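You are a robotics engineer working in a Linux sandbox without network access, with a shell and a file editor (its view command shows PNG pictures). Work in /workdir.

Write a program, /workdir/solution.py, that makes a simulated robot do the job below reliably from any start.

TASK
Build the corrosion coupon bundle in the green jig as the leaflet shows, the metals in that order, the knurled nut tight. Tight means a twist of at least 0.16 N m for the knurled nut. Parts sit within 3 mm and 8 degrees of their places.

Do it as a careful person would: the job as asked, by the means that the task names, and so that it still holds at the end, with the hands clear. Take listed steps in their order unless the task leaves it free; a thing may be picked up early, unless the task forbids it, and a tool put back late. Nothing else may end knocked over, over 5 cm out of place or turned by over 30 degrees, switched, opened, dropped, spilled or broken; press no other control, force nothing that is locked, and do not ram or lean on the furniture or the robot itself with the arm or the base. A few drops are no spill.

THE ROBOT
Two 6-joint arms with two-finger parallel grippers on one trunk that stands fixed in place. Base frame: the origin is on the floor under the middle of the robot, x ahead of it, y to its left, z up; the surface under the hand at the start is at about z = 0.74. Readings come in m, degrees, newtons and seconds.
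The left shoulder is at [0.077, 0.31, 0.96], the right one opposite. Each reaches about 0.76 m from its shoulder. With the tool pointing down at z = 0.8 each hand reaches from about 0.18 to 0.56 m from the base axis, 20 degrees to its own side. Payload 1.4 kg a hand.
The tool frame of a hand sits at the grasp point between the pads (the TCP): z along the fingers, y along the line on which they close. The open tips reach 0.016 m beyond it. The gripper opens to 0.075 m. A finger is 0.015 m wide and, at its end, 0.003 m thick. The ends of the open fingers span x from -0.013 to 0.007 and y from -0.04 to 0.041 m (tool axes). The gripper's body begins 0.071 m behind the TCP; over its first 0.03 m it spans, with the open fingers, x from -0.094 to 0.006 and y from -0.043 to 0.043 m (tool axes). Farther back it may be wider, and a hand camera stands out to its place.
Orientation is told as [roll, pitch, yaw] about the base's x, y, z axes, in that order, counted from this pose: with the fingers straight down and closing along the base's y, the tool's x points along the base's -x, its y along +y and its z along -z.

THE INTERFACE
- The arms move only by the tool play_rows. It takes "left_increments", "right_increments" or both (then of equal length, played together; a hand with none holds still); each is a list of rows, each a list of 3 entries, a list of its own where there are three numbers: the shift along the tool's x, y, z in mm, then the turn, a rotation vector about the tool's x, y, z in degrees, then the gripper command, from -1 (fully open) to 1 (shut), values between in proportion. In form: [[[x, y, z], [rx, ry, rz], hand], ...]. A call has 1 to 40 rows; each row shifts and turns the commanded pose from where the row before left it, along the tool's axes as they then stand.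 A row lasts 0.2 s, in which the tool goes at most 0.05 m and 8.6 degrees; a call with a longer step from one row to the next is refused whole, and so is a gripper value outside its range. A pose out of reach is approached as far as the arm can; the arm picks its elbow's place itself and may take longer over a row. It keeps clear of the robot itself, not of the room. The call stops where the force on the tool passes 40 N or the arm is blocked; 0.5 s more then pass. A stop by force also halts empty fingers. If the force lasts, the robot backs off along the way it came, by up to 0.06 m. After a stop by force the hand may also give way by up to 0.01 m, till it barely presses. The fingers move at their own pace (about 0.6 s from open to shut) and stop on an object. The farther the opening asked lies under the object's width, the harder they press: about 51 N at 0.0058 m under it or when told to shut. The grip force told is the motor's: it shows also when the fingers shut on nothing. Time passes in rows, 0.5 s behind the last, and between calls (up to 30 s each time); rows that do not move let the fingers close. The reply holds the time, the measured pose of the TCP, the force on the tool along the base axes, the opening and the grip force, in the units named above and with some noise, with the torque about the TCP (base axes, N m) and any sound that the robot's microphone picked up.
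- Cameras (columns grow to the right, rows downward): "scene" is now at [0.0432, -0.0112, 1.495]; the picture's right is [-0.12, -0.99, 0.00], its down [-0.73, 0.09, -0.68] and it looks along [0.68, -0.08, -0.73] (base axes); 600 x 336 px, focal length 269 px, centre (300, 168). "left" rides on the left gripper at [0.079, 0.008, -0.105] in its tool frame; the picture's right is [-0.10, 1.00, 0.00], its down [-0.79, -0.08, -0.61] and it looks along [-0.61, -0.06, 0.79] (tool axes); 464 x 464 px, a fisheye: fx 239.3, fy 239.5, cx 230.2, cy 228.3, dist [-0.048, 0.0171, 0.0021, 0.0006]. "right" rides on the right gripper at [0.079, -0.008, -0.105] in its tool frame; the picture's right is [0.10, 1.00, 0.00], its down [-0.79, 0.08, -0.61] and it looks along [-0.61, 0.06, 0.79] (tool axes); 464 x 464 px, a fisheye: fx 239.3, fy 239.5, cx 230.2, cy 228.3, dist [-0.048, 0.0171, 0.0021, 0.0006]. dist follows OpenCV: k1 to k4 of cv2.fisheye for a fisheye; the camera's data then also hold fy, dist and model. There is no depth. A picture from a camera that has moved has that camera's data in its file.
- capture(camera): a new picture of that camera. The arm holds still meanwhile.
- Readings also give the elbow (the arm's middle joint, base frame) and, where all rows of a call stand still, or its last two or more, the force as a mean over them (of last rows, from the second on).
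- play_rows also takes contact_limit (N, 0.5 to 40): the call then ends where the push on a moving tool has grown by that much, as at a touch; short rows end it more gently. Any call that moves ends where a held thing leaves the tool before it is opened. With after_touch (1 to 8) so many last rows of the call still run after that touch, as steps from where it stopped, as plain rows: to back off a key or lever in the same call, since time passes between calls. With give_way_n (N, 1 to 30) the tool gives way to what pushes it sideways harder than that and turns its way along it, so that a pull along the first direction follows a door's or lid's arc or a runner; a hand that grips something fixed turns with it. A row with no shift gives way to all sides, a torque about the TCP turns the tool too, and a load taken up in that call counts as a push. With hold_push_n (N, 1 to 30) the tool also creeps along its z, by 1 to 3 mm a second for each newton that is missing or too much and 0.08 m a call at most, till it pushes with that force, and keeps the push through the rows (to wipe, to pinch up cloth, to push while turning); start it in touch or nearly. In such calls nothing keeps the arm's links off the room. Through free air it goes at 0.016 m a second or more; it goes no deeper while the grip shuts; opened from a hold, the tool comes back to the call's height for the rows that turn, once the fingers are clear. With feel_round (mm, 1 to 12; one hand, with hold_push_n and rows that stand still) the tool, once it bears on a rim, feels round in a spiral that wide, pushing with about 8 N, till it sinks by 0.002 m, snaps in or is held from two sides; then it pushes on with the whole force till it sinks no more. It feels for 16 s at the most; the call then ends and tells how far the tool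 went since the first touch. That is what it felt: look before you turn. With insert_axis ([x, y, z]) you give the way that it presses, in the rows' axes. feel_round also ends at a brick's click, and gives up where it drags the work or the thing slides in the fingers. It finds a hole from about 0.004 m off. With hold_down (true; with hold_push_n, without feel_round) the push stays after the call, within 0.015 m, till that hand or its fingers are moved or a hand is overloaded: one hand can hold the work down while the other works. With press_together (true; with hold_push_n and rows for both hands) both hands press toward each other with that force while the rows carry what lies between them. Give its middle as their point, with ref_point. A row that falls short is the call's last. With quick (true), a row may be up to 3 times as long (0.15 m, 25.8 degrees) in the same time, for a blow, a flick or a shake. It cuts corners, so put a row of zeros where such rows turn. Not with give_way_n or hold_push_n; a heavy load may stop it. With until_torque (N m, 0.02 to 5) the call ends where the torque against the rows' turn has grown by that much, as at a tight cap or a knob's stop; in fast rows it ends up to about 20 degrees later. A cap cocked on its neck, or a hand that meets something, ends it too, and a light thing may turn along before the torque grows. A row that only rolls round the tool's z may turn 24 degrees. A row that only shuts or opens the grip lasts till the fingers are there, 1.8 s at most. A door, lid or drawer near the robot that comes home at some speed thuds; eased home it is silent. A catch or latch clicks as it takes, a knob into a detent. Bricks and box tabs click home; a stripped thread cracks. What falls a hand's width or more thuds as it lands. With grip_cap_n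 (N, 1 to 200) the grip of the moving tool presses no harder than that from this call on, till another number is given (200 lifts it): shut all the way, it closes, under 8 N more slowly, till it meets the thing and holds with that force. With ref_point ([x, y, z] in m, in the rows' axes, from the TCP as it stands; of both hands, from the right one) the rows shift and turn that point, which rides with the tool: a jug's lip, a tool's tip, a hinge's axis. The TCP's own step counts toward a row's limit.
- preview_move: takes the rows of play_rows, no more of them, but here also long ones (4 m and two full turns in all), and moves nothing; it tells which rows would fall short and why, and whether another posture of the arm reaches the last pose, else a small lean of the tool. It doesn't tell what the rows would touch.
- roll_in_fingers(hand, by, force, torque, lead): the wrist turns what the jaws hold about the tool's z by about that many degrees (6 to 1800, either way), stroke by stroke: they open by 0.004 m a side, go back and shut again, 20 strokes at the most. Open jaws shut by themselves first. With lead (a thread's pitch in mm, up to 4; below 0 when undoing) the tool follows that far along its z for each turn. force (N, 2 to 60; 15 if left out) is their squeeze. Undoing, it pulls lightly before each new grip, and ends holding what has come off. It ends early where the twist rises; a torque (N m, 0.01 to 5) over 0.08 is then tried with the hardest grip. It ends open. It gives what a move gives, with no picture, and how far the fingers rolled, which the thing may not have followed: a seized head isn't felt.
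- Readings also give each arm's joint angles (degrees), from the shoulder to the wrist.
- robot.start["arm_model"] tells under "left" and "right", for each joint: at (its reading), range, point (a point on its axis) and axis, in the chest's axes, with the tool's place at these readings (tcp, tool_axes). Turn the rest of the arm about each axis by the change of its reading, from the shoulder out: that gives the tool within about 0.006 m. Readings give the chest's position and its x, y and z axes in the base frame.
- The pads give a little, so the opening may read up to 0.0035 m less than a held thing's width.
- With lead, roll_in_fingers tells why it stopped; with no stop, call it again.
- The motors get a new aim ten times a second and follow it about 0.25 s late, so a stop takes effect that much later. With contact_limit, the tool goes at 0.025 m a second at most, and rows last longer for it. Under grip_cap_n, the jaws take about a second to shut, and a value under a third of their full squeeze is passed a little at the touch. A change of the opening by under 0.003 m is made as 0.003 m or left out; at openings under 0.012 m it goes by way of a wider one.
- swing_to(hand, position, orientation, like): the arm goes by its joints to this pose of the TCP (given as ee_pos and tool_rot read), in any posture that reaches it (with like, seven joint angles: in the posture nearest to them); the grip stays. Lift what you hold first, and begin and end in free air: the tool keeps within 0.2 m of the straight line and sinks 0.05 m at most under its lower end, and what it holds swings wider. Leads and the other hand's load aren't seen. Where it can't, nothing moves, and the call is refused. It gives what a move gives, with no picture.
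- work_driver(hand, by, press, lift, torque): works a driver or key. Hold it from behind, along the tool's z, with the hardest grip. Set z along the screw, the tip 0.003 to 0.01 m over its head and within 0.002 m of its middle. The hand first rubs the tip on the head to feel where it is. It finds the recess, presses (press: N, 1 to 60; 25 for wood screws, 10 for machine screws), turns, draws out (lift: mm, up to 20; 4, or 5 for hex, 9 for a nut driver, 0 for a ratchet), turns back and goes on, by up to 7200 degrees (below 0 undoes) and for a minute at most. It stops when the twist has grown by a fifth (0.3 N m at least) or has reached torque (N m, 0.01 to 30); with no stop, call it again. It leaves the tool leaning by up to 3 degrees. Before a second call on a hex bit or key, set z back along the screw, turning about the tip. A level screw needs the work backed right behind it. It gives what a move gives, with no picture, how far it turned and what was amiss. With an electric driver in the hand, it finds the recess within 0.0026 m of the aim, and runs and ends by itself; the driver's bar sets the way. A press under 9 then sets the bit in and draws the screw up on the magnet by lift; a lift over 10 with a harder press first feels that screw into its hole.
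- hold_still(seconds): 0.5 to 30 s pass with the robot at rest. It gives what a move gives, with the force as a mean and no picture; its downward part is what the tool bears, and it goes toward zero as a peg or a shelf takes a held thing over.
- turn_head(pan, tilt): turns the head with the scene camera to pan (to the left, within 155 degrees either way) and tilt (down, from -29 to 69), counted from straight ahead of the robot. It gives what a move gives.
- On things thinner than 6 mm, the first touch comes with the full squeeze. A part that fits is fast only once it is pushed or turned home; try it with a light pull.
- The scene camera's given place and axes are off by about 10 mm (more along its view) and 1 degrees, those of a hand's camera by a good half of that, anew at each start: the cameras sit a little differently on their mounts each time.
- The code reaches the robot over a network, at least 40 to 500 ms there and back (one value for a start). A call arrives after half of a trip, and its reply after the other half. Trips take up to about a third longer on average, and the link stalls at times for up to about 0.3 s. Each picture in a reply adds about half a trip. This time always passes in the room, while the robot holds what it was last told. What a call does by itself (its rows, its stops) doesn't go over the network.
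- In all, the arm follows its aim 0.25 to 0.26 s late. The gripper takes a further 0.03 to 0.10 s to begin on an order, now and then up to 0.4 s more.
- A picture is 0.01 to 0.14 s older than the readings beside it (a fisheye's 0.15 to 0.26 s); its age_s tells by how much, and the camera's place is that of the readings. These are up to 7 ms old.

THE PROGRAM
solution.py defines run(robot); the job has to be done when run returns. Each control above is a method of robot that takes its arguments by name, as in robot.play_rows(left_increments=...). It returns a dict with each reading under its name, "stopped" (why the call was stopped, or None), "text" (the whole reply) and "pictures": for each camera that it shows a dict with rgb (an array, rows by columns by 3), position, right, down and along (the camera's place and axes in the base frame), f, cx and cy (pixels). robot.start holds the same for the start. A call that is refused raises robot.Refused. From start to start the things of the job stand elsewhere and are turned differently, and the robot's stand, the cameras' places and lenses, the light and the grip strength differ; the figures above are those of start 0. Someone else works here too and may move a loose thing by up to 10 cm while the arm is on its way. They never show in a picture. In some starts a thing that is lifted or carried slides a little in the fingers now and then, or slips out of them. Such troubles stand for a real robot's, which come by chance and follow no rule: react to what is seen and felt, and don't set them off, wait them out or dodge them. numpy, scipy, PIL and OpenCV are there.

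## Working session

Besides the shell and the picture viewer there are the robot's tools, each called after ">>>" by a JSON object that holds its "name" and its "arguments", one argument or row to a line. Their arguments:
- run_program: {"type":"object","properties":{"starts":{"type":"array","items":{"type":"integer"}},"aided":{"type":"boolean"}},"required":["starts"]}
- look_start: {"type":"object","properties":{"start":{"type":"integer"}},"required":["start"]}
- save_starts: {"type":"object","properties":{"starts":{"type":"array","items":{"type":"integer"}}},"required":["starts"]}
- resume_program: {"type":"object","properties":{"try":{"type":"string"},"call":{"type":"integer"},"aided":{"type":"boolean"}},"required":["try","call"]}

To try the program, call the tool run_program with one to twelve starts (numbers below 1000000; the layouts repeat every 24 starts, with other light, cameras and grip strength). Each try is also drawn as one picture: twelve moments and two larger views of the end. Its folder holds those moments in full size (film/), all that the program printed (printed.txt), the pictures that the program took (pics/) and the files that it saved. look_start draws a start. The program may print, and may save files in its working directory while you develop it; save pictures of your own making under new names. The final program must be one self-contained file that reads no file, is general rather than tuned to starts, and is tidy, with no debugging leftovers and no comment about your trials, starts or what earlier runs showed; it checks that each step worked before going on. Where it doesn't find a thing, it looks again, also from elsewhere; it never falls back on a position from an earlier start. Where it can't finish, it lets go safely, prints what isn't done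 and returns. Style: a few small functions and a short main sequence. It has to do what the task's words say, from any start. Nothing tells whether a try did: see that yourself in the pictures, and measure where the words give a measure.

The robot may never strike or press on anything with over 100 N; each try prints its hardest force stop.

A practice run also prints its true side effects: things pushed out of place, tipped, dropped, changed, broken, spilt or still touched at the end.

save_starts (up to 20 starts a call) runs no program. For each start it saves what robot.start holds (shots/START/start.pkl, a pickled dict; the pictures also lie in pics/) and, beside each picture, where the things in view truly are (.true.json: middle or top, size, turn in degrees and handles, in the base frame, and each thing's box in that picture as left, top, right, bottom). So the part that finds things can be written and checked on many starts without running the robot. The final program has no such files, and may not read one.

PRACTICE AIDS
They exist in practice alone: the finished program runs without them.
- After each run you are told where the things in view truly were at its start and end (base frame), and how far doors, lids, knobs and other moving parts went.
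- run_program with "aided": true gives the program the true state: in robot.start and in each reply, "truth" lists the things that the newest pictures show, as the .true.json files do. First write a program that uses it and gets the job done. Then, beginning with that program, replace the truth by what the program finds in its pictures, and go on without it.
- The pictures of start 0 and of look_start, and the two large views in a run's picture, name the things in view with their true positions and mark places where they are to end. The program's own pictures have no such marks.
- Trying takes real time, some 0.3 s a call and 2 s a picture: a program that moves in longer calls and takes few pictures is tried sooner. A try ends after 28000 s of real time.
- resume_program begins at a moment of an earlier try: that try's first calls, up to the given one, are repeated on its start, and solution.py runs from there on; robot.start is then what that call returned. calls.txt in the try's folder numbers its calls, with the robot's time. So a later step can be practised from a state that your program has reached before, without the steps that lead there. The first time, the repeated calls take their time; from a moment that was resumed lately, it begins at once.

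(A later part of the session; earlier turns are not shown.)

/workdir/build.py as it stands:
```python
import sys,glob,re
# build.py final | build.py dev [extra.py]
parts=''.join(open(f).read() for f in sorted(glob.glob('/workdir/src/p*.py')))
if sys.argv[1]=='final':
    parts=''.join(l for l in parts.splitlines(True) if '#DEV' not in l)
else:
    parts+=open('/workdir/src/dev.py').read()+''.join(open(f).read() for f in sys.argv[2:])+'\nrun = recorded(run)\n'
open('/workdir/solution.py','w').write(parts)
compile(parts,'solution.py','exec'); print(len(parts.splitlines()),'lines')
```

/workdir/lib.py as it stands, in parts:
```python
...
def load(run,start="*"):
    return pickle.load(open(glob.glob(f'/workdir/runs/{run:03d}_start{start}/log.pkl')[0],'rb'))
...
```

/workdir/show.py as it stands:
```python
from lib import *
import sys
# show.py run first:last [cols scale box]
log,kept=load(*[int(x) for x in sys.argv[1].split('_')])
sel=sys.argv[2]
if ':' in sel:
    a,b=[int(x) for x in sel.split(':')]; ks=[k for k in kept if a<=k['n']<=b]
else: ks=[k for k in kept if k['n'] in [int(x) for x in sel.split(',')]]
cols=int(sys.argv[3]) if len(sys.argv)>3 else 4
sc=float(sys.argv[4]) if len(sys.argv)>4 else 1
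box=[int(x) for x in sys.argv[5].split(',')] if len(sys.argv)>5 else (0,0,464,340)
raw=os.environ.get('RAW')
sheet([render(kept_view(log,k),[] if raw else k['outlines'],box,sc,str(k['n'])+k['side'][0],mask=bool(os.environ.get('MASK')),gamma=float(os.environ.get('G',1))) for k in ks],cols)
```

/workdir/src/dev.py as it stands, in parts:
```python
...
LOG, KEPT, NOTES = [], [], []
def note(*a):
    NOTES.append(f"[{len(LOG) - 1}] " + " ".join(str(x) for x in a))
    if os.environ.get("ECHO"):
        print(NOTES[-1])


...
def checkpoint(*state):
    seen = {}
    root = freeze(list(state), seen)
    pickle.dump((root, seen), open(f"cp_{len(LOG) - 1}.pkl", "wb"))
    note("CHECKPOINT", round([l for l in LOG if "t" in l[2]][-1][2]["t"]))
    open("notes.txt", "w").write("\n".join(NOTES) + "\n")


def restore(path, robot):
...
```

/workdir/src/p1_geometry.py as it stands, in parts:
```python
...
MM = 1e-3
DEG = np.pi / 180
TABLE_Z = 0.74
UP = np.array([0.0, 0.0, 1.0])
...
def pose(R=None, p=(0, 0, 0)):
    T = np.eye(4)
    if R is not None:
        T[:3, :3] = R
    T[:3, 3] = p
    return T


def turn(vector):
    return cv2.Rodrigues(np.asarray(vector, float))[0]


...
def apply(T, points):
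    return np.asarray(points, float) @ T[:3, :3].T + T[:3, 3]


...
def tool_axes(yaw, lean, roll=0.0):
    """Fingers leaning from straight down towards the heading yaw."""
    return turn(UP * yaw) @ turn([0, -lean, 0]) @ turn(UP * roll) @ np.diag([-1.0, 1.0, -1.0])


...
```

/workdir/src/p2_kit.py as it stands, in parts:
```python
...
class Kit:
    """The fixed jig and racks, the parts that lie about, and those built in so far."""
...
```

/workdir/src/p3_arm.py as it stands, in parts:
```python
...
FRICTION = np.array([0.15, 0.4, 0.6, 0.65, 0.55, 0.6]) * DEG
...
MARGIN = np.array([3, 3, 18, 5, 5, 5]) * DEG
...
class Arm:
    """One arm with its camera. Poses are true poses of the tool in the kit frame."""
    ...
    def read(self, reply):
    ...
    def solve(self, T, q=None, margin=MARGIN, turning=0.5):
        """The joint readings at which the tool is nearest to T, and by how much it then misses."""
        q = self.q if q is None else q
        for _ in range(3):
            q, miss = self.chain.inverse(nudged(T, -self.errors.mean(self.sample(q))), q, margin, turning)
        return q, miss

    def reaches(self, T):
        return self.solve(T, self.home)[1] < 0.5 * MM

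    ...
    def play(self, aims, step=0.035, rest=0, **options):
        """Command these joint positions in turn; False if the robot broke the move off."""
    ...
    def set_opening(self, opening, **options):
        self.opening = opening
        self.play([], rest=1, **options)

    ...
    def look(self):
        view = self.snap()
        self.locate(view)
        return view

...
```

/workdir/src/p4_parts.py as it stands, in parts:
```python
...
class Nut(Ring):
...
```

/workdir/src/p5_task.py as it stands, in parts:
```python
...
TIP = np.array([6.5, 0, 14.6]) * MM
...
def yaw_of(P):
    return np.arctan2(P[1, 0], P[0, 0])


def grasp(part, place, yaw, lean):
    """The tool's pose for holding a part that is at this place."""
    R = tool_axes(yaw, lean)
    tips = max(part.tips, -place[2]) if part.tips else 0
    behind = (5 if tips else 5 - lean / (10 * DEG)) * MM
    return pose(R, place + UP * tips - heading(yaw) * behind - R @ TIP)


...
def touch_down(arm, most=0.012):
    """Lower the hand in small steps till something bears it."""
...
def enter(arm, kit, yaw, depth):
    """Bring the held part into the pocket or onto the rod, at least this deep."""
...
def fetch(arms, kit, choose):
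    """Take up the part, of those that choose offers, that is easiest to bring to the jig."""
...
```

View /workdir/runs/013_start8/film.png

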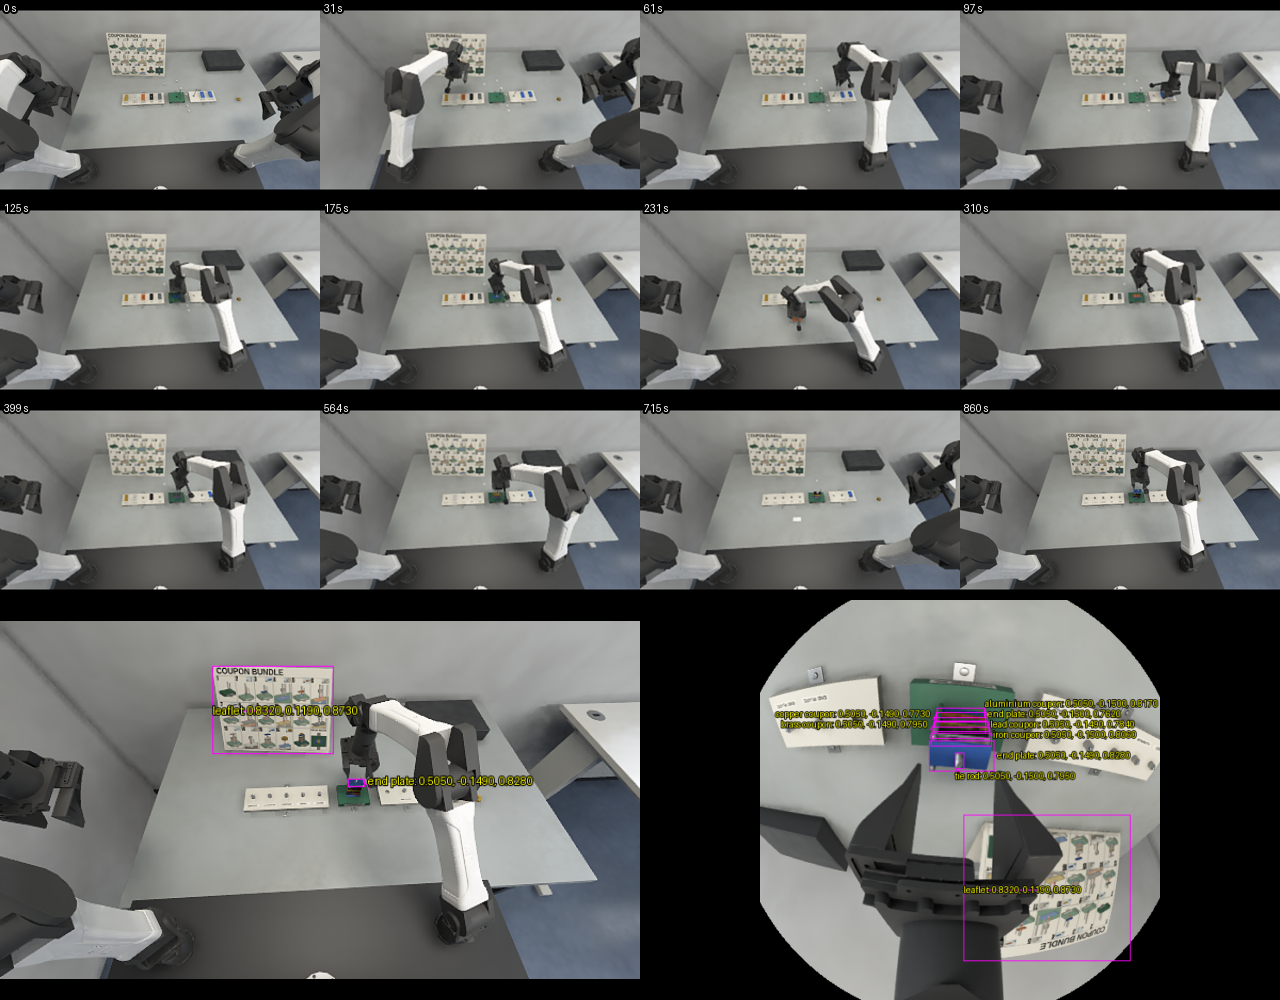

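```bash
cd /workdir && grep "rod tip" runs/013_start1/notes.txt runs/013_start3/notes.txt runs/013_start8/notes.txt| cut -c1-170; sed -n '/^\[276\]/,/^\[302\]/p' runs/013_start1/notes.txt | cut -c1-150;  python show.py 13_1 276,278,282,286,288,294 3 4 160,130,310,260
```

```text
runs/013_start1/notes.txt:[66] fit rod tip 0.88 [ 0.4  0.2  0.   0.4 -0.1  0. ]
runs/013_start1/notes.txt:[90] fit rod tip 0.96 [ 0.7  0.6  0.  -1.3 -0.9 -0. ]
runs/013_start1/notes.txt:[117] fit rod tip 0.96 [ 0.4  0.2 -0.   0.5 -0.2  0. ]
runs/013_start1/notes.txt:[153] fit rod tip 1.0 [ 0.1  0.3  0.   1.5  1.1 -0. ]
runs/013_start1/notes.txt:[180] fit rod tip 0.75 [ 0.1 -0.1 -0.  -1.2 -0.1  0. ]
runs/013_start1/notes.txt:[205] fit rod tip 1.0 [-0.1 -0.1  0.  -1.2 -0.6 -0. ]
runs/013_start1/notes.txt:[232] fit rod tip 0.88 [ 0.3  0.2 -0.  -0.8 -0.1 -0. ]
runs/013_start1/notes.txt:[254] fit rod tip 0.83 [-0.2 -0.4  0.  -0.1  0.1 -0. ]
runs/013_start1/notes.txt:[276] fit rod tip 0.88 [ 0.4  0.2 -0.  -0.1 -0.1  0. ]
runs/013_start3/notes.txt:[62] fit rod tip 0.88 [ 0.1  0.2 -0.   0.2  0.1 -0. ]
runs/013_start3/notes.txt:[88] fit rod tip 0.83 [-0.6 -1.   0.   0.8 -0.4 -0. ]
runs/013_start3/notes.txt:[114] fit rod tip 0.5 [ 2.1  0.7  0.   0.2 -0.2 -0. ]
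runs/013_start3/notes.txt:[137] fit rod tip 0.88 [ 0.  -0.8  0.  -1.2  0.8 -0. ]
runs/013_start3/notes.txt:[161] fit rod tip 0.88 [ 0.5  0.   0.  -0.3 -0.2 -0. ]
runs/013_start3/notes.txt:[184] fit rod tip 0.67 [ 0.3 -0.9  0.  -1.3  1.1 -0. ]
runs/013_start3/notes.txt:[210] fit rod tip 0.67 [ 0.8  0.2  0.  -0.  -0.1 -0. ]
runs/013_start3/notes.txt:[235] fit rod tip 1.0 [0.1 0.5 0.  0.3 0.5 0. ]
runs/013_start3/notes.txt:[262] fit rod tip 0.54 [ 0.2  0.3 -0.   0.5 -0.1 -0. ]
runs/013_start3/notes.txt:[287] fit rod tip 1.0 [ 0.8 -1.  -0.  -1.6 -1.8  0. ]
runs/013_start3/notes.txt:[312] fit rod tip 0.62 [ 2.   0.4  0.  -2.1  0.  -0. ]
runs/013_start3/notes.txt:[348] fit rod tip 1.0 [ 0.4 -0.2 -0.  -0.8  0.2 -0. ]
runs/013_start3/notes.txt:[375] fit rod tip 0.75 [ 0.5  0.5  0.   0.  -0.  -0. ]
runs/013_start8/notes.txt:[62] fit rod tip 1.0 [ 0.4  0.1 -0.   0.8 -0.2  0. ]
runs/013_start8/notes.txt:[87] fit rod tip 0.71 [0.1 0.8 0.  0.6 0.2 0. ]
runs/013_start8/notes.txt:[129] fit rod tip 0.88 [ 0.7  0.1  0.   0.4 -0.2  0. ]
runs/013_start8/notes.txt:[163] fit rod tip 0.88 [0.4 0.8 0.  3.7 1.4 0. ]
runs/013_start8/notes.txt:[185] fit rod tip 0.71 [ 0.7 -0.2  0.   0.5 -0.2 -0. ]
runs/013_start8/notes.txt:[210] fit rod tip 0.71 [ 0.5  0.1  0.  -0.1 -0.   0. ]
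runs/013_start8/notes.txt:[252] fit rod tip 0.83 [ 0.4  0.4  0.  -1.3 -0.1 -0. ]
runs/013_start8/notes.txt:[279] fit rod tip 1.0 [ 0.4  0.3  0.  -1.  -0.4 -0. ]
runs/013_start8/notes.txt:[305] fit rod tip 1.0 [0.4 0.2 0.  2.8 0.  0. ]
runs/013_start8/notes.txt:[356] fit rod tip 0.79 [-0.   0.8 -0.   2.6  0.8  0. ]
runs/013_start8/notes.txt:[400] fit rod tip 0.92 [ 0.6  0.4  0.  -1.2 -0.2 -0. ]
runs/013_start8/notes.txt:[440] fit rod tip 0.75 [ 0.   0.8 -0.   2.3  0.7  0. ]
runs/013_start8/notes.txt:[466] fit rod tip 0.79 [ 0.1  0.3 -0.   1.2  0.1  0. ]
[276] locate 0 0.73 [ 0.5  1.   0.  -3.3  3.2 -1. ] [2.6 2.8 3.2] [0.3 0.1 0.2]
[276] fit iron coupon 0.83 [ 0.  -0.1 -0.  12.3  0.6  1.1]
[276] fit rod tip 0.88 [ 0.4  0.2 -0.  -0.1 -0.1  0. ]
[278] locate 0 0.77 [ 0.7  0.3  0.2 -0.1  0.3  1.7] [1.6 1.6 1.8] [0.2 0.1 0.1]
[278] fit iron coupon 0.85 [ 0.1  0.  -0.   4.1  0.6 -1.6]
[278] over [-0.   1.6  0.6] [2.  9.8 3.9]
[280] locate 0 0.79 [-0.2  0.1 -0.   2.  -2.2 -0.6] [1.3 1.3 1.4] [0.2 0.1 0.1]
[280] fit iron coupon 0.77 [-1.3  0.  -0.   1.3  0.1  0.4]
[280] over [-1.3 -0.6  0.8] [ 0.6  4.  -0.4]
[282] locate 0 0.81 [-0.6 -0.4  0.2  0.4 -1.6  0.1] [1.2 1.2 1.3] [0.2 0.1 0.1]
[282] fit iron coupon 0.78 [-3.2 -0.  -0.   0.1 -0.2  0.7]
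[282] over [-0.9 -3.1  2.7] [ 6.1 -0.8 -1.6]
[285] entered 0 True [ 4.  -2.7 -2.2] 4.7
[286] locate 0 0.76 [-1.1 -1.8  1.3 -1.   0.5 -3.6] [1.4 1.4 1.5] [0.2 0.1 0.1]
[286] fit iron coupon 0.72 [-1.9  0.  -0.   0.  -1.3  3.7]
[286] blocked [ 3.1 -6.4 -1.2]
[288] locate 0 0.79 [ 0.6  1.1 -0.2  1.2 -1.8  2.1] [1.3 1.3 1.4] [0.2 0.1 0.1]
[288] fit iron coupon 0.74 [ 0.5 -0.  -0.  -0.6 -0.1 -2.4]
[288] over [0.9 1.6 4.4] [ 1.2 -6.   1.5]
[290] locate 0 0.77 [ 0.1  0.5  0.3  0.2 -3.4  2.1] [1.3 1.3 1.3] [0.2 0.1 0.1]
[290] fit iron coupon 0.76 [-0.4 -0.  -0.  -1.   0.4 -0.6]
[290] over [ 1.1 -0.4  5.7] [-2.7 -4.7 -2.7]
[292] locate 0 0.79 [-0.4 -0.3  0.5 -0.4 -2.6 -0.2] [1.2 1.2 1.2] [0.2 0.1 0.1]
[292] fit iron coupon 0.74 [ 0.3 -0.  -0.   0.4 -0.2  0.7]
[292] over [ 1.2 -0.4  5.7] [-4.8 -3.5  2.4]
[293] entered 1 True [ 3.2 -1.3 -0.9] 5.5
[294] locate 0 0.79 [ 0.2  0.3  0.5 -0.8 -3.1  1.5] [1.4 1.4 1.5] [0.2 0.1 0.1]
[294] fit iron coupon 0.75 [-0.1  0.  -0.  -0.7  0.2  0.4]
[294] blocked [ 3.6 -1.1 -0.4]
[296] locate 0 0.79 [-0.3  0.1 -0.9  0.2 -1.3  0.6] [1.4 1.4 1.5] [0.2 0.1 0.1]
[296] fit iron coupon 0.74 [-0.1 -0.  -0.   1.7  0.5 -2.2]
[296] over [-0.8  0.5  2.7] [-2.2  4.9 -5.3]
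[298] locate 0 0.81 [ 0.2  0.1  0.2 -2.  -1.  -0.3] [1.2 1.2 1.3] [0.2 0.1 0.1]
[298] fit iron coupon 0.73 [ 0.2  0.   0.  -1.1 -0.8  2.7]
[298] over [ 0.1 -0.7  3.5] [-2.1 -2.   4.2]
[300] entered 2 True [ 4.6 -1.1 -1. ] 6.5
[301] locate 0 0.8 [-0.6 -0.6  0.6 -1.5 -0.1 -1.9] [1.4 1.4 1.5] [0.2 0.1 0.1]
[301] fit iron coupon 0.72 [-0.1 -0.  -0.  -1.7 -0.3 -0.2]
[301] blocked [ 4.2 -1.8 -0.6]
[303] locate 0 0.77 [ 0.6  0.7 -0.5  0.2  0.  -0.1] [1.4 1.4 1.5] [0.2 0.1 0.1]
[303] fit iron coupon 0.75 [ 0.2 -0.   0.  -0.5 -0.6  1.2]
[303] over [0.3 1.  2.9] [ 0.4 -2.2  3.6]
[305] locate 0 0.77 [ 0.1 -0.  -0.4  0.7  2.  -0.1] [1.2 1.2 1.3] [0.2 0.1 0.1]
[305] fit iron coupon 0.73 [-0.1 -0.  -0.   1.5 -0.1 -0.7]
[305] over [0.  0.2 3.4] [-2.5  3.2 -3.6]
[307] entered 3 True [ 5.1 -2.5 -1.5] 9.0
[308] locate 0 0.78 [-0.3 -0.2  1.1 -0.4 -1.9 -0.6] [1.4 1.4 1.5] [0.2 0.1 0.1]
[308] fit iron coupon 0.75 [-0.2 -0.  -0.  -0.4  0.3  1.7]
[308] blocked [ 5.1 -2.9 -0.6]
[310] locate 0 0.78 [ 0.2  0.3 -0.4  0.4 -0.8 -0.1] [1.4 1.4 1.5] [0.2 0.1 0.1]
[310] fit iron coupon 0.76 [-0.  -0.  -0.   1.3  0.6 -3.4]
[310] over [-0.6 -0.2  2.1] [-0.5  3.3  0.9]
[312] entered 4 True [ 4.3 -2.4 -0.6] 7.7
[313] locate 0 0.77 [-1.1  0.   0.   0.3  2.  -1.3] [1.3 1.3 1.4] [0.2 0.1 0.1]
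[313] fit iron coupon 0.78 [ 0.5  0.   0.  -0.6 -0.8  2. ]
[313] blocked [ 3.5 -1.9 -0.9]
[315] locate 0 0.79 [ 0.6  0.4 -0.6 -0.6 -3.   1.4] [1.3 1.3 1.4] [0.2 0.1 0.1]
[315] fit iron coupon 0.71 [-0.3  0.  -0.  -0.9 -0.2 -0.9]
[315] over [0.3 0.2 0.3] [ 4.9 -0.  -5.3]
[317] entered 5 True [ 4.1 -1.8 -0.9] 5.3
[318] locate 0 0.79 [ 0.3  0.3  0.4 -1.7 -0.4  0.7] [1.3 1.3 1.4] [0.2 0.1 0.1]
[318] fit iron coupon 0.77 [ 0.8 -0.  -0.   0.2 -0.   1.1]
[318] blocked [ 4.4 -0.8 -0.6]
[320] locate 0 0.8 [-0.5 -0.4 -0.5  0.9 -1.4 -2. ] [1.3 1.4 1.4] [0.2 0.1 0.1]
[320] fit iron coupon 0.69 [-0.1 -0.  -0.   1.2 -0.3  0.9]
[320] over [-0.7  0.5  1.4] [-0.3  5.9  1.2]
[322] locate 0 0.8 [-0.4 -0.6  0.2  0.1 -2.7  0.6] [1.2 1.2 1.3] [0.2 0.1 0.1]
[322] fit iron coupon 0.7 [-0.6  0.  -0.  -1.4 -0.9  4.5]
[322] over [-0.1 -1.2  4.2] [ 2.4 -4.5  4.3]
[324] locate 0 0.77 [-0.2  0.1 -1.   1.4 -1.8  0.8] [1.3 1.3 1.4] [0.2 0.1 0.1]
[324] fit iron coupon 0.7 [-0.2 -0.  -0.   2.  -0.5 -2. ]
[324] over [ 0.1  0.8 -0.1] [-0.8 -0.   2.8]
[327] entered 6 True [ 4.2 -1.8 -1.4] 5.0
[328] locate 0 0.8 [ 0.6  0.3  1.  -1.1 -3.3  0.5] [1.3 1.3 1.4] [0.2 0.1 0.1]
[328] fit iron coupon 0.73 [ 0.1 -0.  -0.  -0.3 -0.2 -0.9]
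[328] blocked [ 4.9 -1.5 -0.5]
[330] locate 0 0.81 [-0.2  0.  -0.1 -1.1 -0.3 -1.4] [1.4 1.4 1.5] [0.2 0.1 0.1]
[330] fit iron coupon 0.74 [-0.1 -0.  -0.   1.8 -0.7  5.8]
[330] over [ 0.2 -0.8  4.9] [ 1.9 -0.1  7. ]
[331] entered 7 True [ 3.7 -1.8 -0.7] 6.2
[332] locate 0 0.79 [-1.6  0.4 -0.   0.8  8.4 -1.1] [1.4 1.4 1.5] [0.2 0.1 0.1]
[332] fit iron coupon 0.71 [ 0.  -0.  -0.  -1.5 -0.5 -2. ]
[332] blocked [ 2.3 -1.5 -1.3]
[332] Traceback (most recent call last):
  File "solution.py", line 1189, in run
    f(Recorder(robot))
    ~^^^^^^^^^^^^^^^^^
  File "solution.py", line 1140, in run
    build_in(arm, kit, yaw)
    ~~~~~~~~^^^^^^^^^^^^^^^
  File "solution.py", line 1075, in build_in
    enter(arm, kit, yaw, 0.006)
    ~~~~~^^^^^^^^^^^^^^^^^^^^^^
  File "solution.py", line 1068, in enter
    raise Trouble(f"the {part.name} would not go in")
<run_path>.Trouble: the iron coupon would not go in
```

View /workdir/v/a.png

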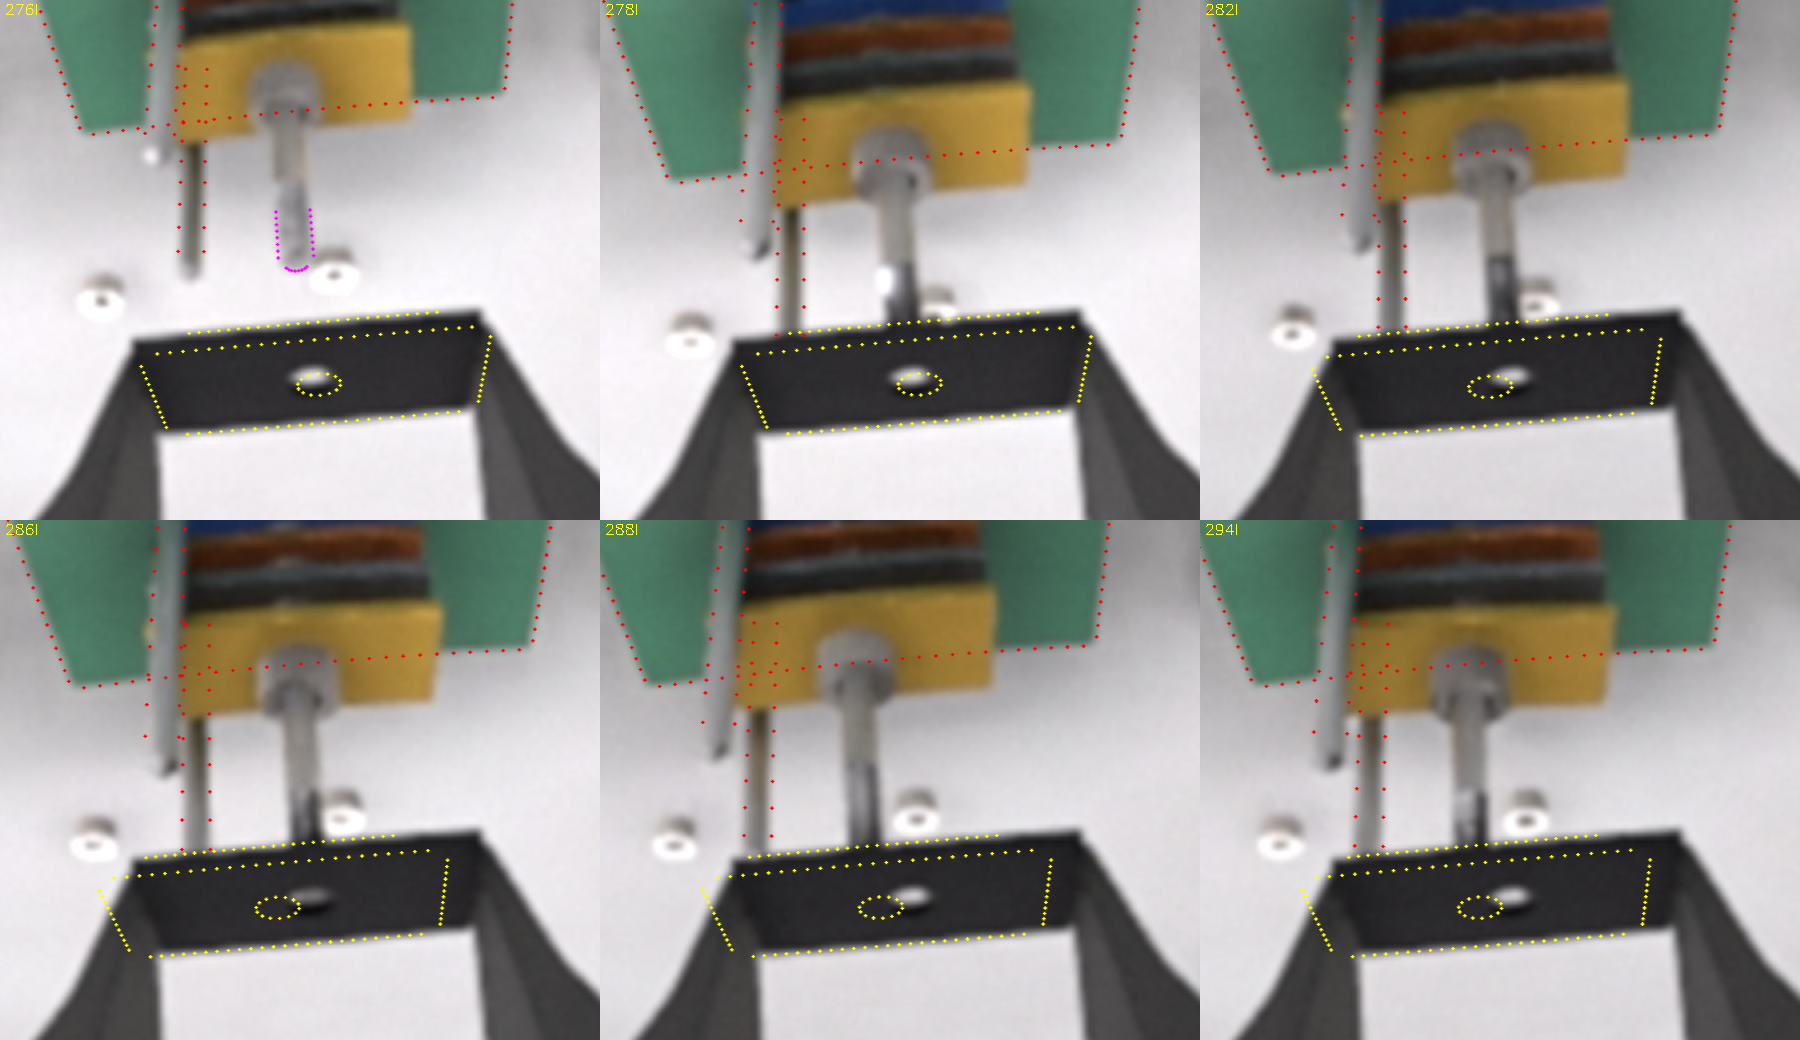

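```bash
cd /workdir && ls runs/013_start8 runs/013_start3 | head -60; tail -3 runs/013_start8/calls.txt; tail -2 runs/013_start3/calls.txt; cat > t9.py <<'E'
from lib import *
class R: pass
r=R(); r.start=pickle.load(open('shots/0/start.pkl','rb'))
kit=Kit()
arms=[Arm(r,s,kit) for s in ('left','right')]
print(np.degrees(arms[0].chain.low),np.degrees(arms[0].chain.high))
for jy in (-0.15,-0.1,-0.05,0,0.05):
  for arm in arms:
    arm.chain.frame=pose(None,[-0.505,-jy,-TABLE_Z])
    out=[]
    for lean in (0,6,12,18,21,24,27,33):
        ok=[y for y in range(-180,180,5) if arm.reaches(grasp(Nut([0,0,0]),UP*0.1,y*DEG,lean*DEG))]
        out.append(f"{lean}:{(min(ok),max(ok),len(ok)*5) if ok else '-'}")
    print(jy,arm.side,' '.join(out))
E
python t9.py
```

```text
runs/013_start3:
calls.txt
cp_102.pkl
cp_126.pkl
cp_149.pkl
cp_173.pkl
cp_198.pkl
cp_224.pkl
cp_249.pkl
cp_274.pkl
cp_299.pkl
cp_30.pkl
cp_335.pkl
cp_362.pkl
cp_389.pkl
cp_52.pkl
cp_76.pkl
film
film.png
log.pkl
notes.txt
pics
printed.txt
solution.py

runs/013_start8:
calls.txt
cp_153.pkl
cp_175.pkl
cp_199.pkl
cp_222.pkl
cp_266.pkl
cp_293.pkl
cp_30.pkl
cp_327.pkl
cp_368.pkl
cp_412.pkl
cp_454.pkl
cp_480.pkl
cp_52.pkl
cp_76.pkl
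cp_99.pkl
film
film.png
log.pkl
notes.txt
pics
printed.txt
solution.py
478 857.8 s play_rows
479 859.4 s play_rows
480 859.5 s capture
388 748.7 s play_rows
389 749.0 s capture
[-148.  -88.   22.  -88.    2. -118.] [173. 118. 175.  88. 178. 118.]
-0.15 left 0:- 6:- 12:- 18:- 21:- 24:- 27:- 33:-
-0.15 right 0:(-95, 135, 155) 6:(-95, 130, 230) 12:(-90, 130, 225) 18:(-90, 125, 220) 21:(-90, 125, 220) 24:(-85, 125, 215) 27:(-80, 120, 205) 33:(-75, 115, 195)
-0.1 left 0:- 6:- 12:- 18:- 21:- 24:- 27:- 33:(-60, -20, 45)
-0.1 right 0:(-90, 140, 95) 6:(-90, 140, 165) 12:(-85, 135, 225) 18:(-80, 130, 215) 21:(-75, 125, 205) 24:(-70, 120, 195) 27:(-70, 120, 195) 33:(-65, 115, 185)
-0.05 left 0:- 6:- 12:- 18:- 21:- 24:- 27:(-70, -5, 70) 33:(-85, 10, 100)
-0.05 right 0:(-85, 145, 35) 6:(-85, 145, 10) 12:(10, 50, 45) 18:(-45, 105, 155) 21:(-50, 105, 160) 24:(-50, 110, 165) 27:(-50, 110, 165) 33:(-50, 110, 165)
0 left 0:- 6:- 12:- 18:(-50, -20, 35) 21:(-75, 10, 90) 24:(-90, 20, 115) 27:(-95, 25, 125) 33:(-100, 30, 135)
0 right 0:- 6:- 12:- 18:(20, 45, 30) 21:(-10, 75, 90) 24:(-20, 90, 115) 27:(-25, 95, 125) 33:(-30, 100, 135)
0.05 left 0:(-145, 85, 40) 6:(-145, 85, 10) 12:(-50, -10, 45) 18:(-105, 45, 155) 21:(-105, 50, 160) 24:(-110, 50, 165) 27:(-110, 50, 165) 33:(-110, 50, 165)
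0.05 right 0:- 6:- 12:- 18:- 21:- 24:- 27:(5, 70, 70) 33:(-10, 85, 100)
```

```bash
cd /workdir && for s in 3 8; do grep "PLAN\|FERRY\|entered\|lowering\|SEATED\|blocked" runs/013_start$s/notes.txt | cut -c1-110; done | awk '{printf "%s%s", $0, (/SEATED/ ? "\n" : " | ")}' | sed 's/\.[0-9]\{6,\}//g'
```

```text
[30] PLAN tie rod [   6. -125.    3.] right 25 [24. 30. 30.] | [48] entered 0 False [ 0.2 -0.5 -7.2] -0.9 | [48] lowering 2 2.0 | [52] SEATED tie rod 0.89
[52] PLAN end plate [   6. -185.   24.] right 36 [27. 90.  0.] | [72] entered 0 False [-0.7 -0.5 -6.1] 0.3 | [72] lowering 70.0 5 | [76] SEATED end plate 0.85
[76] PLAN spacer [-114.8  185.7   -0. ] left 12 [ 12. -15. -30.] | [98] entered 0 False [-0.2  0.4 -7.9] 0.5 | [98] lowering 32.0 39 | [102] SEATED spacer 0.7
[102] PLAN copper coupon [  6. 235.  24.] left 21 [ 12. -90.   0.] | [122] entered 0 False [-0.2  0.  -7.7] 0.0 | [122] lowering 61 2 | [126] SEATED copper coupon 0.61
[126] PLAN spacer [-141.9   12.6   -0. ] left 12 [ 12. -45. -30.] | [145] entered 0 False [ 0.1  0.1 -6.9] 1.4 | [145] lowering 34.0 27 | [149] SEATED spacer 0.7
[149] PLAN lead coupon [  6. 119.  24.] left 20 [ 12. -90.   0.] | [169] entered 0 False [-0.   0.1 -7. ] 0.7 | [169] lowering 50 2 | [173] SEATED lead coupon 0.59
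[173] PLAN spacer [-89.8 -28.1   0. ] left 12 [ 12. -45. -30.] | [194] entered 0 False [-1.2  0.3 -7.8] -1.6 | [194] lowering 32.0 17 | [198] SEATED spacer 0.72
[198] PLAN brass coupon [  6. 351.  24.] left 21 [12. 90.  0.] | [220] entered 0 False [-0.9 -0.3 -7.5] -0.1 | [220] lowering 39 2 | [224] SEATED brass coupon 0.62
[224] PLAN spacer [-139.8 -293.2    0. ] right 25 [24. 15. 45.] | [245] entered 0 False [-2.2 -0.5 -6.4] 0.4 | [245] lowering 37 2 | [249] SEATED spacer 0.57
[249] PLAN iron coupon [  6. 177.  24.] left 21 [ 12. -90.   0.] | [270] entered 0 False [-0.6  0.  -8.9] -1.0 | [270] lowering 27 2 | [274] SEATED iron coupon 0.7
[274] PLAN spacer [ 154.5 -218.8   -0.1] right 31 [30. 15. 45.] | [295] entered 0 False [-1.6  0.6 -9.2] 2.2 | [295] lowering 23 2 | [299] SEATED spacer 0.73
[299] PLAN aluminium coupon [  6. 293.  24.] left 21 [12. 90.  0.] | [322] entered 0 True [ 2.1 -1.8 -1.5] 8.5 | [323] blocked [ 2.5 -1.5 -0.3] | [331] entered 1 False [-0.3 -0.4 -5.7] 0.0 | [331] lowering 19 2 | [335] SEATED aluminium coupon 0.68
[335] PLAN spacer [-41.8  62.5   0.1] left 39 [ 33. -60. -30.] | [358] entered 0 False [ 0.3  0.2 -8.6] 1.7 | [358] lowering 13 2.0 | [362] SEATED spacer 0.73
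[362] PLAN end plate [   6. -243.   24.] right 36 [27. 90.  0.] | [385] entered 0 False [ 0.2  0.4 -4.5] 1.7 | [385] lowering 9 2.0 | [389] SEATED end plate 0.87
[30] PLAN tie rod [   6. -125.    3.] right 8 [6. 0. 0.] | [48] entered 0 False [-0.  -1.4 -8.9] 1.2 | [48] lowering 1 2.0 | [52] SEATED tie rod 0.86
[52] PLAN end plate [   6. -185.   24.] right 17 [  9. -90.   0.] | [72] entered 0 False [-0.   0.4 -8.2] 0.8 | [72] lowering 70.0 3 | [76] SEATED end plate 0.66
[76] PLAN spacer [-106.8  -71.3    0. ] right 9 [ 9. 15. 15.] | [95] entered 0 False [-0.3 -0.5 -7.4] 1.1 | [95] lowering 54.0 17 | [99] SEATED spacer 0.8
[99] FERRY copper coupon [  6. 235.  24.] left 11 [  6. -90.] [-153.6  147.6    0. ] | [116] PLAN copper coupon [-155.6  146.7    0. ] right 14 [ 9.  -0.8  0. ] | [138] entered 0 True [ 2.1  0.3 -0.8] 6.6 | [139] blocked [2.3 0.6 0. ] | [149] entered 1 False [-1.7 -0.3 -7.5] 1.4 | [149] lowering 61 2 | [153] SEATED copper coupon 0.63
[153] PLAN spacer [-66.8 -67.5   0. ] right 12 [ 9. 45. 15.] | [171] entered 0 False [ 0.   0.2 -7.1] 1.1 | [171] lowering 52.0 8 | [175] SEATED spacer 0.82
[175] PLAN lead coupon [  6. 119.  24.] right 27 [21. 90.  0.] | [195] entered 0 False [ 0.3  0.2 -8.8] 0.8 | [195] lowering 49 2 | [199] SEATED lead coupon 0.62
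[199] PLAN spacer [ 83.6 -46.9   0. ] right 19 [18. 15. 15.] | [218] entered 0 False [-0.6  0.3 -7.3] 3.0 | [218] lowering 46.0 3 | [222] SEATED spacer 0.77
[222] FERRY brass coupon [  6. 351.  24.] left 12 [  6. -90.] [-153.6  147.6    0. ] | [239] PLAN brass coupon [-154.3  147.6    0. ] right 14 [ 9.  -0.5  0. ] | [262] entered 0 False [-1.  -0.1 -7.6] 1.2 | [262] lowering 39 2 | [266] SEATED brass coupon 0.68
[266] PLAN spacer [ 24.9 -76.4   0. ] right 31 [24. 90. 15.] | [289] entered 0 False [ 0.1  0.2 -8.4] 2.4 | [289] lowering 34.0 3 | [293] SEATED spacer 0.67
[293] PLAN iron coupon [  6. 177.  24.] right 39 [33. 90.  0.] | [314] entered 0 True [ 6.5  1.4 -1.1] 5.8 | [315] blocked [ 6.5  1.7 -0.7] | [323] entered 1 False [ 0.7 -0.5 -6.2] 1.7 | [323] lowering 29 2 | [327] SEATED iron coupon 0.81
[327] FERRY spacer [129.7  74.    0. ] right 41 [39.  0.] [-153.6  147.6    0. ] | [344] PLAN spacer [-150.9  149.7    0. ] right 9 [ 9. 45. 15.] | [364] entered 0 False [ 0.3 -0.3 -6.7] 1.9 | [364] lowering 26 2 | [368] SEATED spacer 0.7
[368] FERRY aluminium coupon [  6. 293.  24.] left 12 [  6. -90.] [-153.6  147.6    0. ] | [387] PLAN aluminium coupon [-155.2  146.8    0. ] right 14 [ 9.  -0.4  0. ] | [408] entered 0 False [-0.4  0.1 -6.9] 1.7 | [408] lowering 18 2 | [412] SEATED aluminium coupon 0.55
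[412] FERRY spacer [158.5 -25.    0. ] right 36 [36. 15.] [-153.6  147.6    0. ] | [428] PLAN spacer [-155.2  149.7    0. ] right 9 [ 9. 45. 15.] | [450] entered 0 False [-0.4 -0.6 -8.3] 1.5 | [450] lowering 13 2.0 | [454] SEATED spacer 0.58
[454] PLAN end plate [   6. -243.   24.] right 17 [  9. -90.   0.] | [476] entered 0 False [ 0.2 -0.5 -8.3] -0.5 | [476] lowering 5 2.0 | [480] SEATED end plate 0.69
```

```bash
cd /workdir && cat > mkres.py <<'E'
import sys,base64,glob,subprocess
# mkres.py extra.py  RUN_START:CALL ... ; embeds checkpoints, chosen by the robot's time
cps={}
for a in sys.argv[2:]:
    run,call=a.split(':'); r,s=run.split('_')
    d=f'runs/{int(r):03d}_start{s}'
    t=[float(l.split()[1]) for l in open(d+'/calls.txt') if l.split()[0]==call][0]
    cps[t]=base64.b64encode(open(f'{d}/cp_{call}.pkl','rb').read()).decode()
open('/tmp/cps.py','w').write('\nCPS=%r\n'%cps+'''
def resumed(robot):
    import base64
    r = robot.hold_still(seconds=0.5)
    t = min(CPS, key=lambda t: abs(t - r["t"]))
    open("cp_in.pkl", "wb").write(base64.b64decode(CPS[t]))
    state = restore("cp_in.pkl", robot)
    for arm in state[0]: arm.read(r)
    return state
''')
subprocess.run(['python','build.py','dev','/tmp/cps.py',sys.argv[1]])
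E
cat > n1.py <<'E'

def truth(arm, tag):
    v = arm.look()
    tr = LOG[-1][2].get("truth") or []
    note(tag, "t", round(LOG[-1][2].get("t", 0)), [x for x in tr if "nut" in str(x)[:80]])
    return v

def sense(arm, tag):
    r = arm.reply
    note(tag, "yaw", round(yaw_of(arm.T @ pose(tool_axes(0, 0))) / DEG, 1), "tip", apply(arm.T, TIP) / MM, "F", r[arm.side + "_contact_force"], "M", r[arm.side + "_moment"], "w", r[arm.side + "_width"], r[arm.side + "_grasp_force"], r["stopped"])

def sweep(arm, by, dz=0.0, **options):
    T, joints = arm.T, [arm.q]
    n = int(abs(by) / (7 * DEG)) + 1
    for k in range(1, n + 1):
        joints.append(arm.solve(pose(turn(UP * by * k / n), UP * dz * k / n) @ T, joints[-1], MARGIN / 2)[0])
    ways = np.diff(joints, axis=0)
    aims = joints[1:] + np.clip(ways / (0.3 * DEG), -1, 1) * FRICTION
    return arm.play(list(aims), 0.02, **options)

def run(robot):
    arms, kit, steps, step = resumed(robot)
    arm, yaw = fetch(arms, kit, lambda: [p for p in kit.loose if isinstance(p, Nut)])
    lean = np.arccos(-arm.T[2, 2])
    ok = [y * DEG for y in range(-180, 180, 5) if arm.reaches(grasp(arm.held, UP * 0.105, y * DEG, lean))]
    mid = (min(ok) + max(ok)) / 2
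    note("range", np.degrees([lean, min(ok), max(ok)]))
    half = min(60 * DEG, (max(ok) - min(ok)) / 2)
    enter(arm, kit, mid + half, 0.002)
    truth(arm, "entered"); sense(arm, "entered")
    note("touch", touch_down(arm, 0.008))
    truth(arm, "down"); sense(arm, "down")
    checkpoint(arms, kit, mid, half, lean)
    for k in range(4):
        sweep(arm, -half / 2)
        sense(arm, "turned"); truth(arm, "turned")
    note(arm.reply["text"])
    arm.set_opening(0.036)
    sense(arm, "opened"); truth(arm, "opened")
    checkpoint(arms, kit, mid, half, lean)
    for k in range(3):
        sweep(arm, 2 * half)
        sense(arm, "back"); truth(arm, "back")
        arm.set_opening(0, grip_cap_n=15)
        sense(arm, "shut")
        sweep(arm, -2 * half)
        sense(arm, "turned"); truth(arm, "turned")
        arm.set_opening(0.036)
    sense(arm, "opened"); truth(arm, "opened")
    checkpoint(arms, kit, mid, half, lean)
E
python mkres.py n1.py 13_8:480 13_3:389
```

```text
1292 lines
```

>>> {"name": "resume_program", "arguments": {
  "try": "013_start8",
  "call": 480,
  "aided": true
}}

```text
start 8: the program ran to its end; ended at 951 s after 58 calls; force stops 0; side effects: none; picture: runs/014_start8/film.png
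truly, at the start (base frame, m): tie rod middle [0.511, -0.275, 0.79], turned -90.0 degrees; end plate middle [0.511, -0.335, 0.766], turned 0.0 degrees; spacer middle [0.438, -0.217, 0.744], turned 75.0 degrees; copper coupon middle [0.511, 0.085, 0.766], turned 0.0 degrees; spacer middle [0.398, -0.221, 0.744], turned 120.0 degrees; lead coupon middle [0.511, -0.031, 0.766], turned 0.0 degrees; brass coupon middle [0.511, 0.201, 0.766], turned 0.0 degrees; iron coupon middle [0.511, 0.027, 0.766], turned 0.0 degrees; aluminium coupon middle [0.511, 0.143, 0.766], turned 0.0 degrees; end plate middle [0.511, -0.393, 0.766], turned 0.0 degrees; knurled nut middle [0.47, -0.595, 0.746], turned -3.0 degrees
truly, at the end (base frame, m): tie rod middle [0.505, -0.15, 0.795], turned -90.0 degrees; end plate middle [0.505, -0.15, 0.762], turned 88.0 degrees; spacer middle [0.505, -0.15, 0.778], turned 32.0 degrees; copper coupon middle [0.505, -0.15, 0.773], turned 88.0 degrees; spacer middle [0.505, -0.15, 0.767], turned 122.0 degrees; lead coupon middle [0.505, -0.15, 0.784], turned -92.0 degrees; brass coupon middle [0.505, -0.15, 0.795], turned 87.0 degrees; iron coupon middle [0.505, -0.15, 0.806], turned -93.0 degrees; aluminium coupon middle [0.505, -0.15, 0.817], turned 87.0 degrees; end plate middle [0.505, -0.15, 0.829], turned 75.0 degrees; knurled nut middle [0.601, -0.123, 0.746], turned -159.0 degrees; leaflet middle [0.832, 0.119, 0.873], turned -95.0 degrees
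calls 59 real s 186 cpu 5
```

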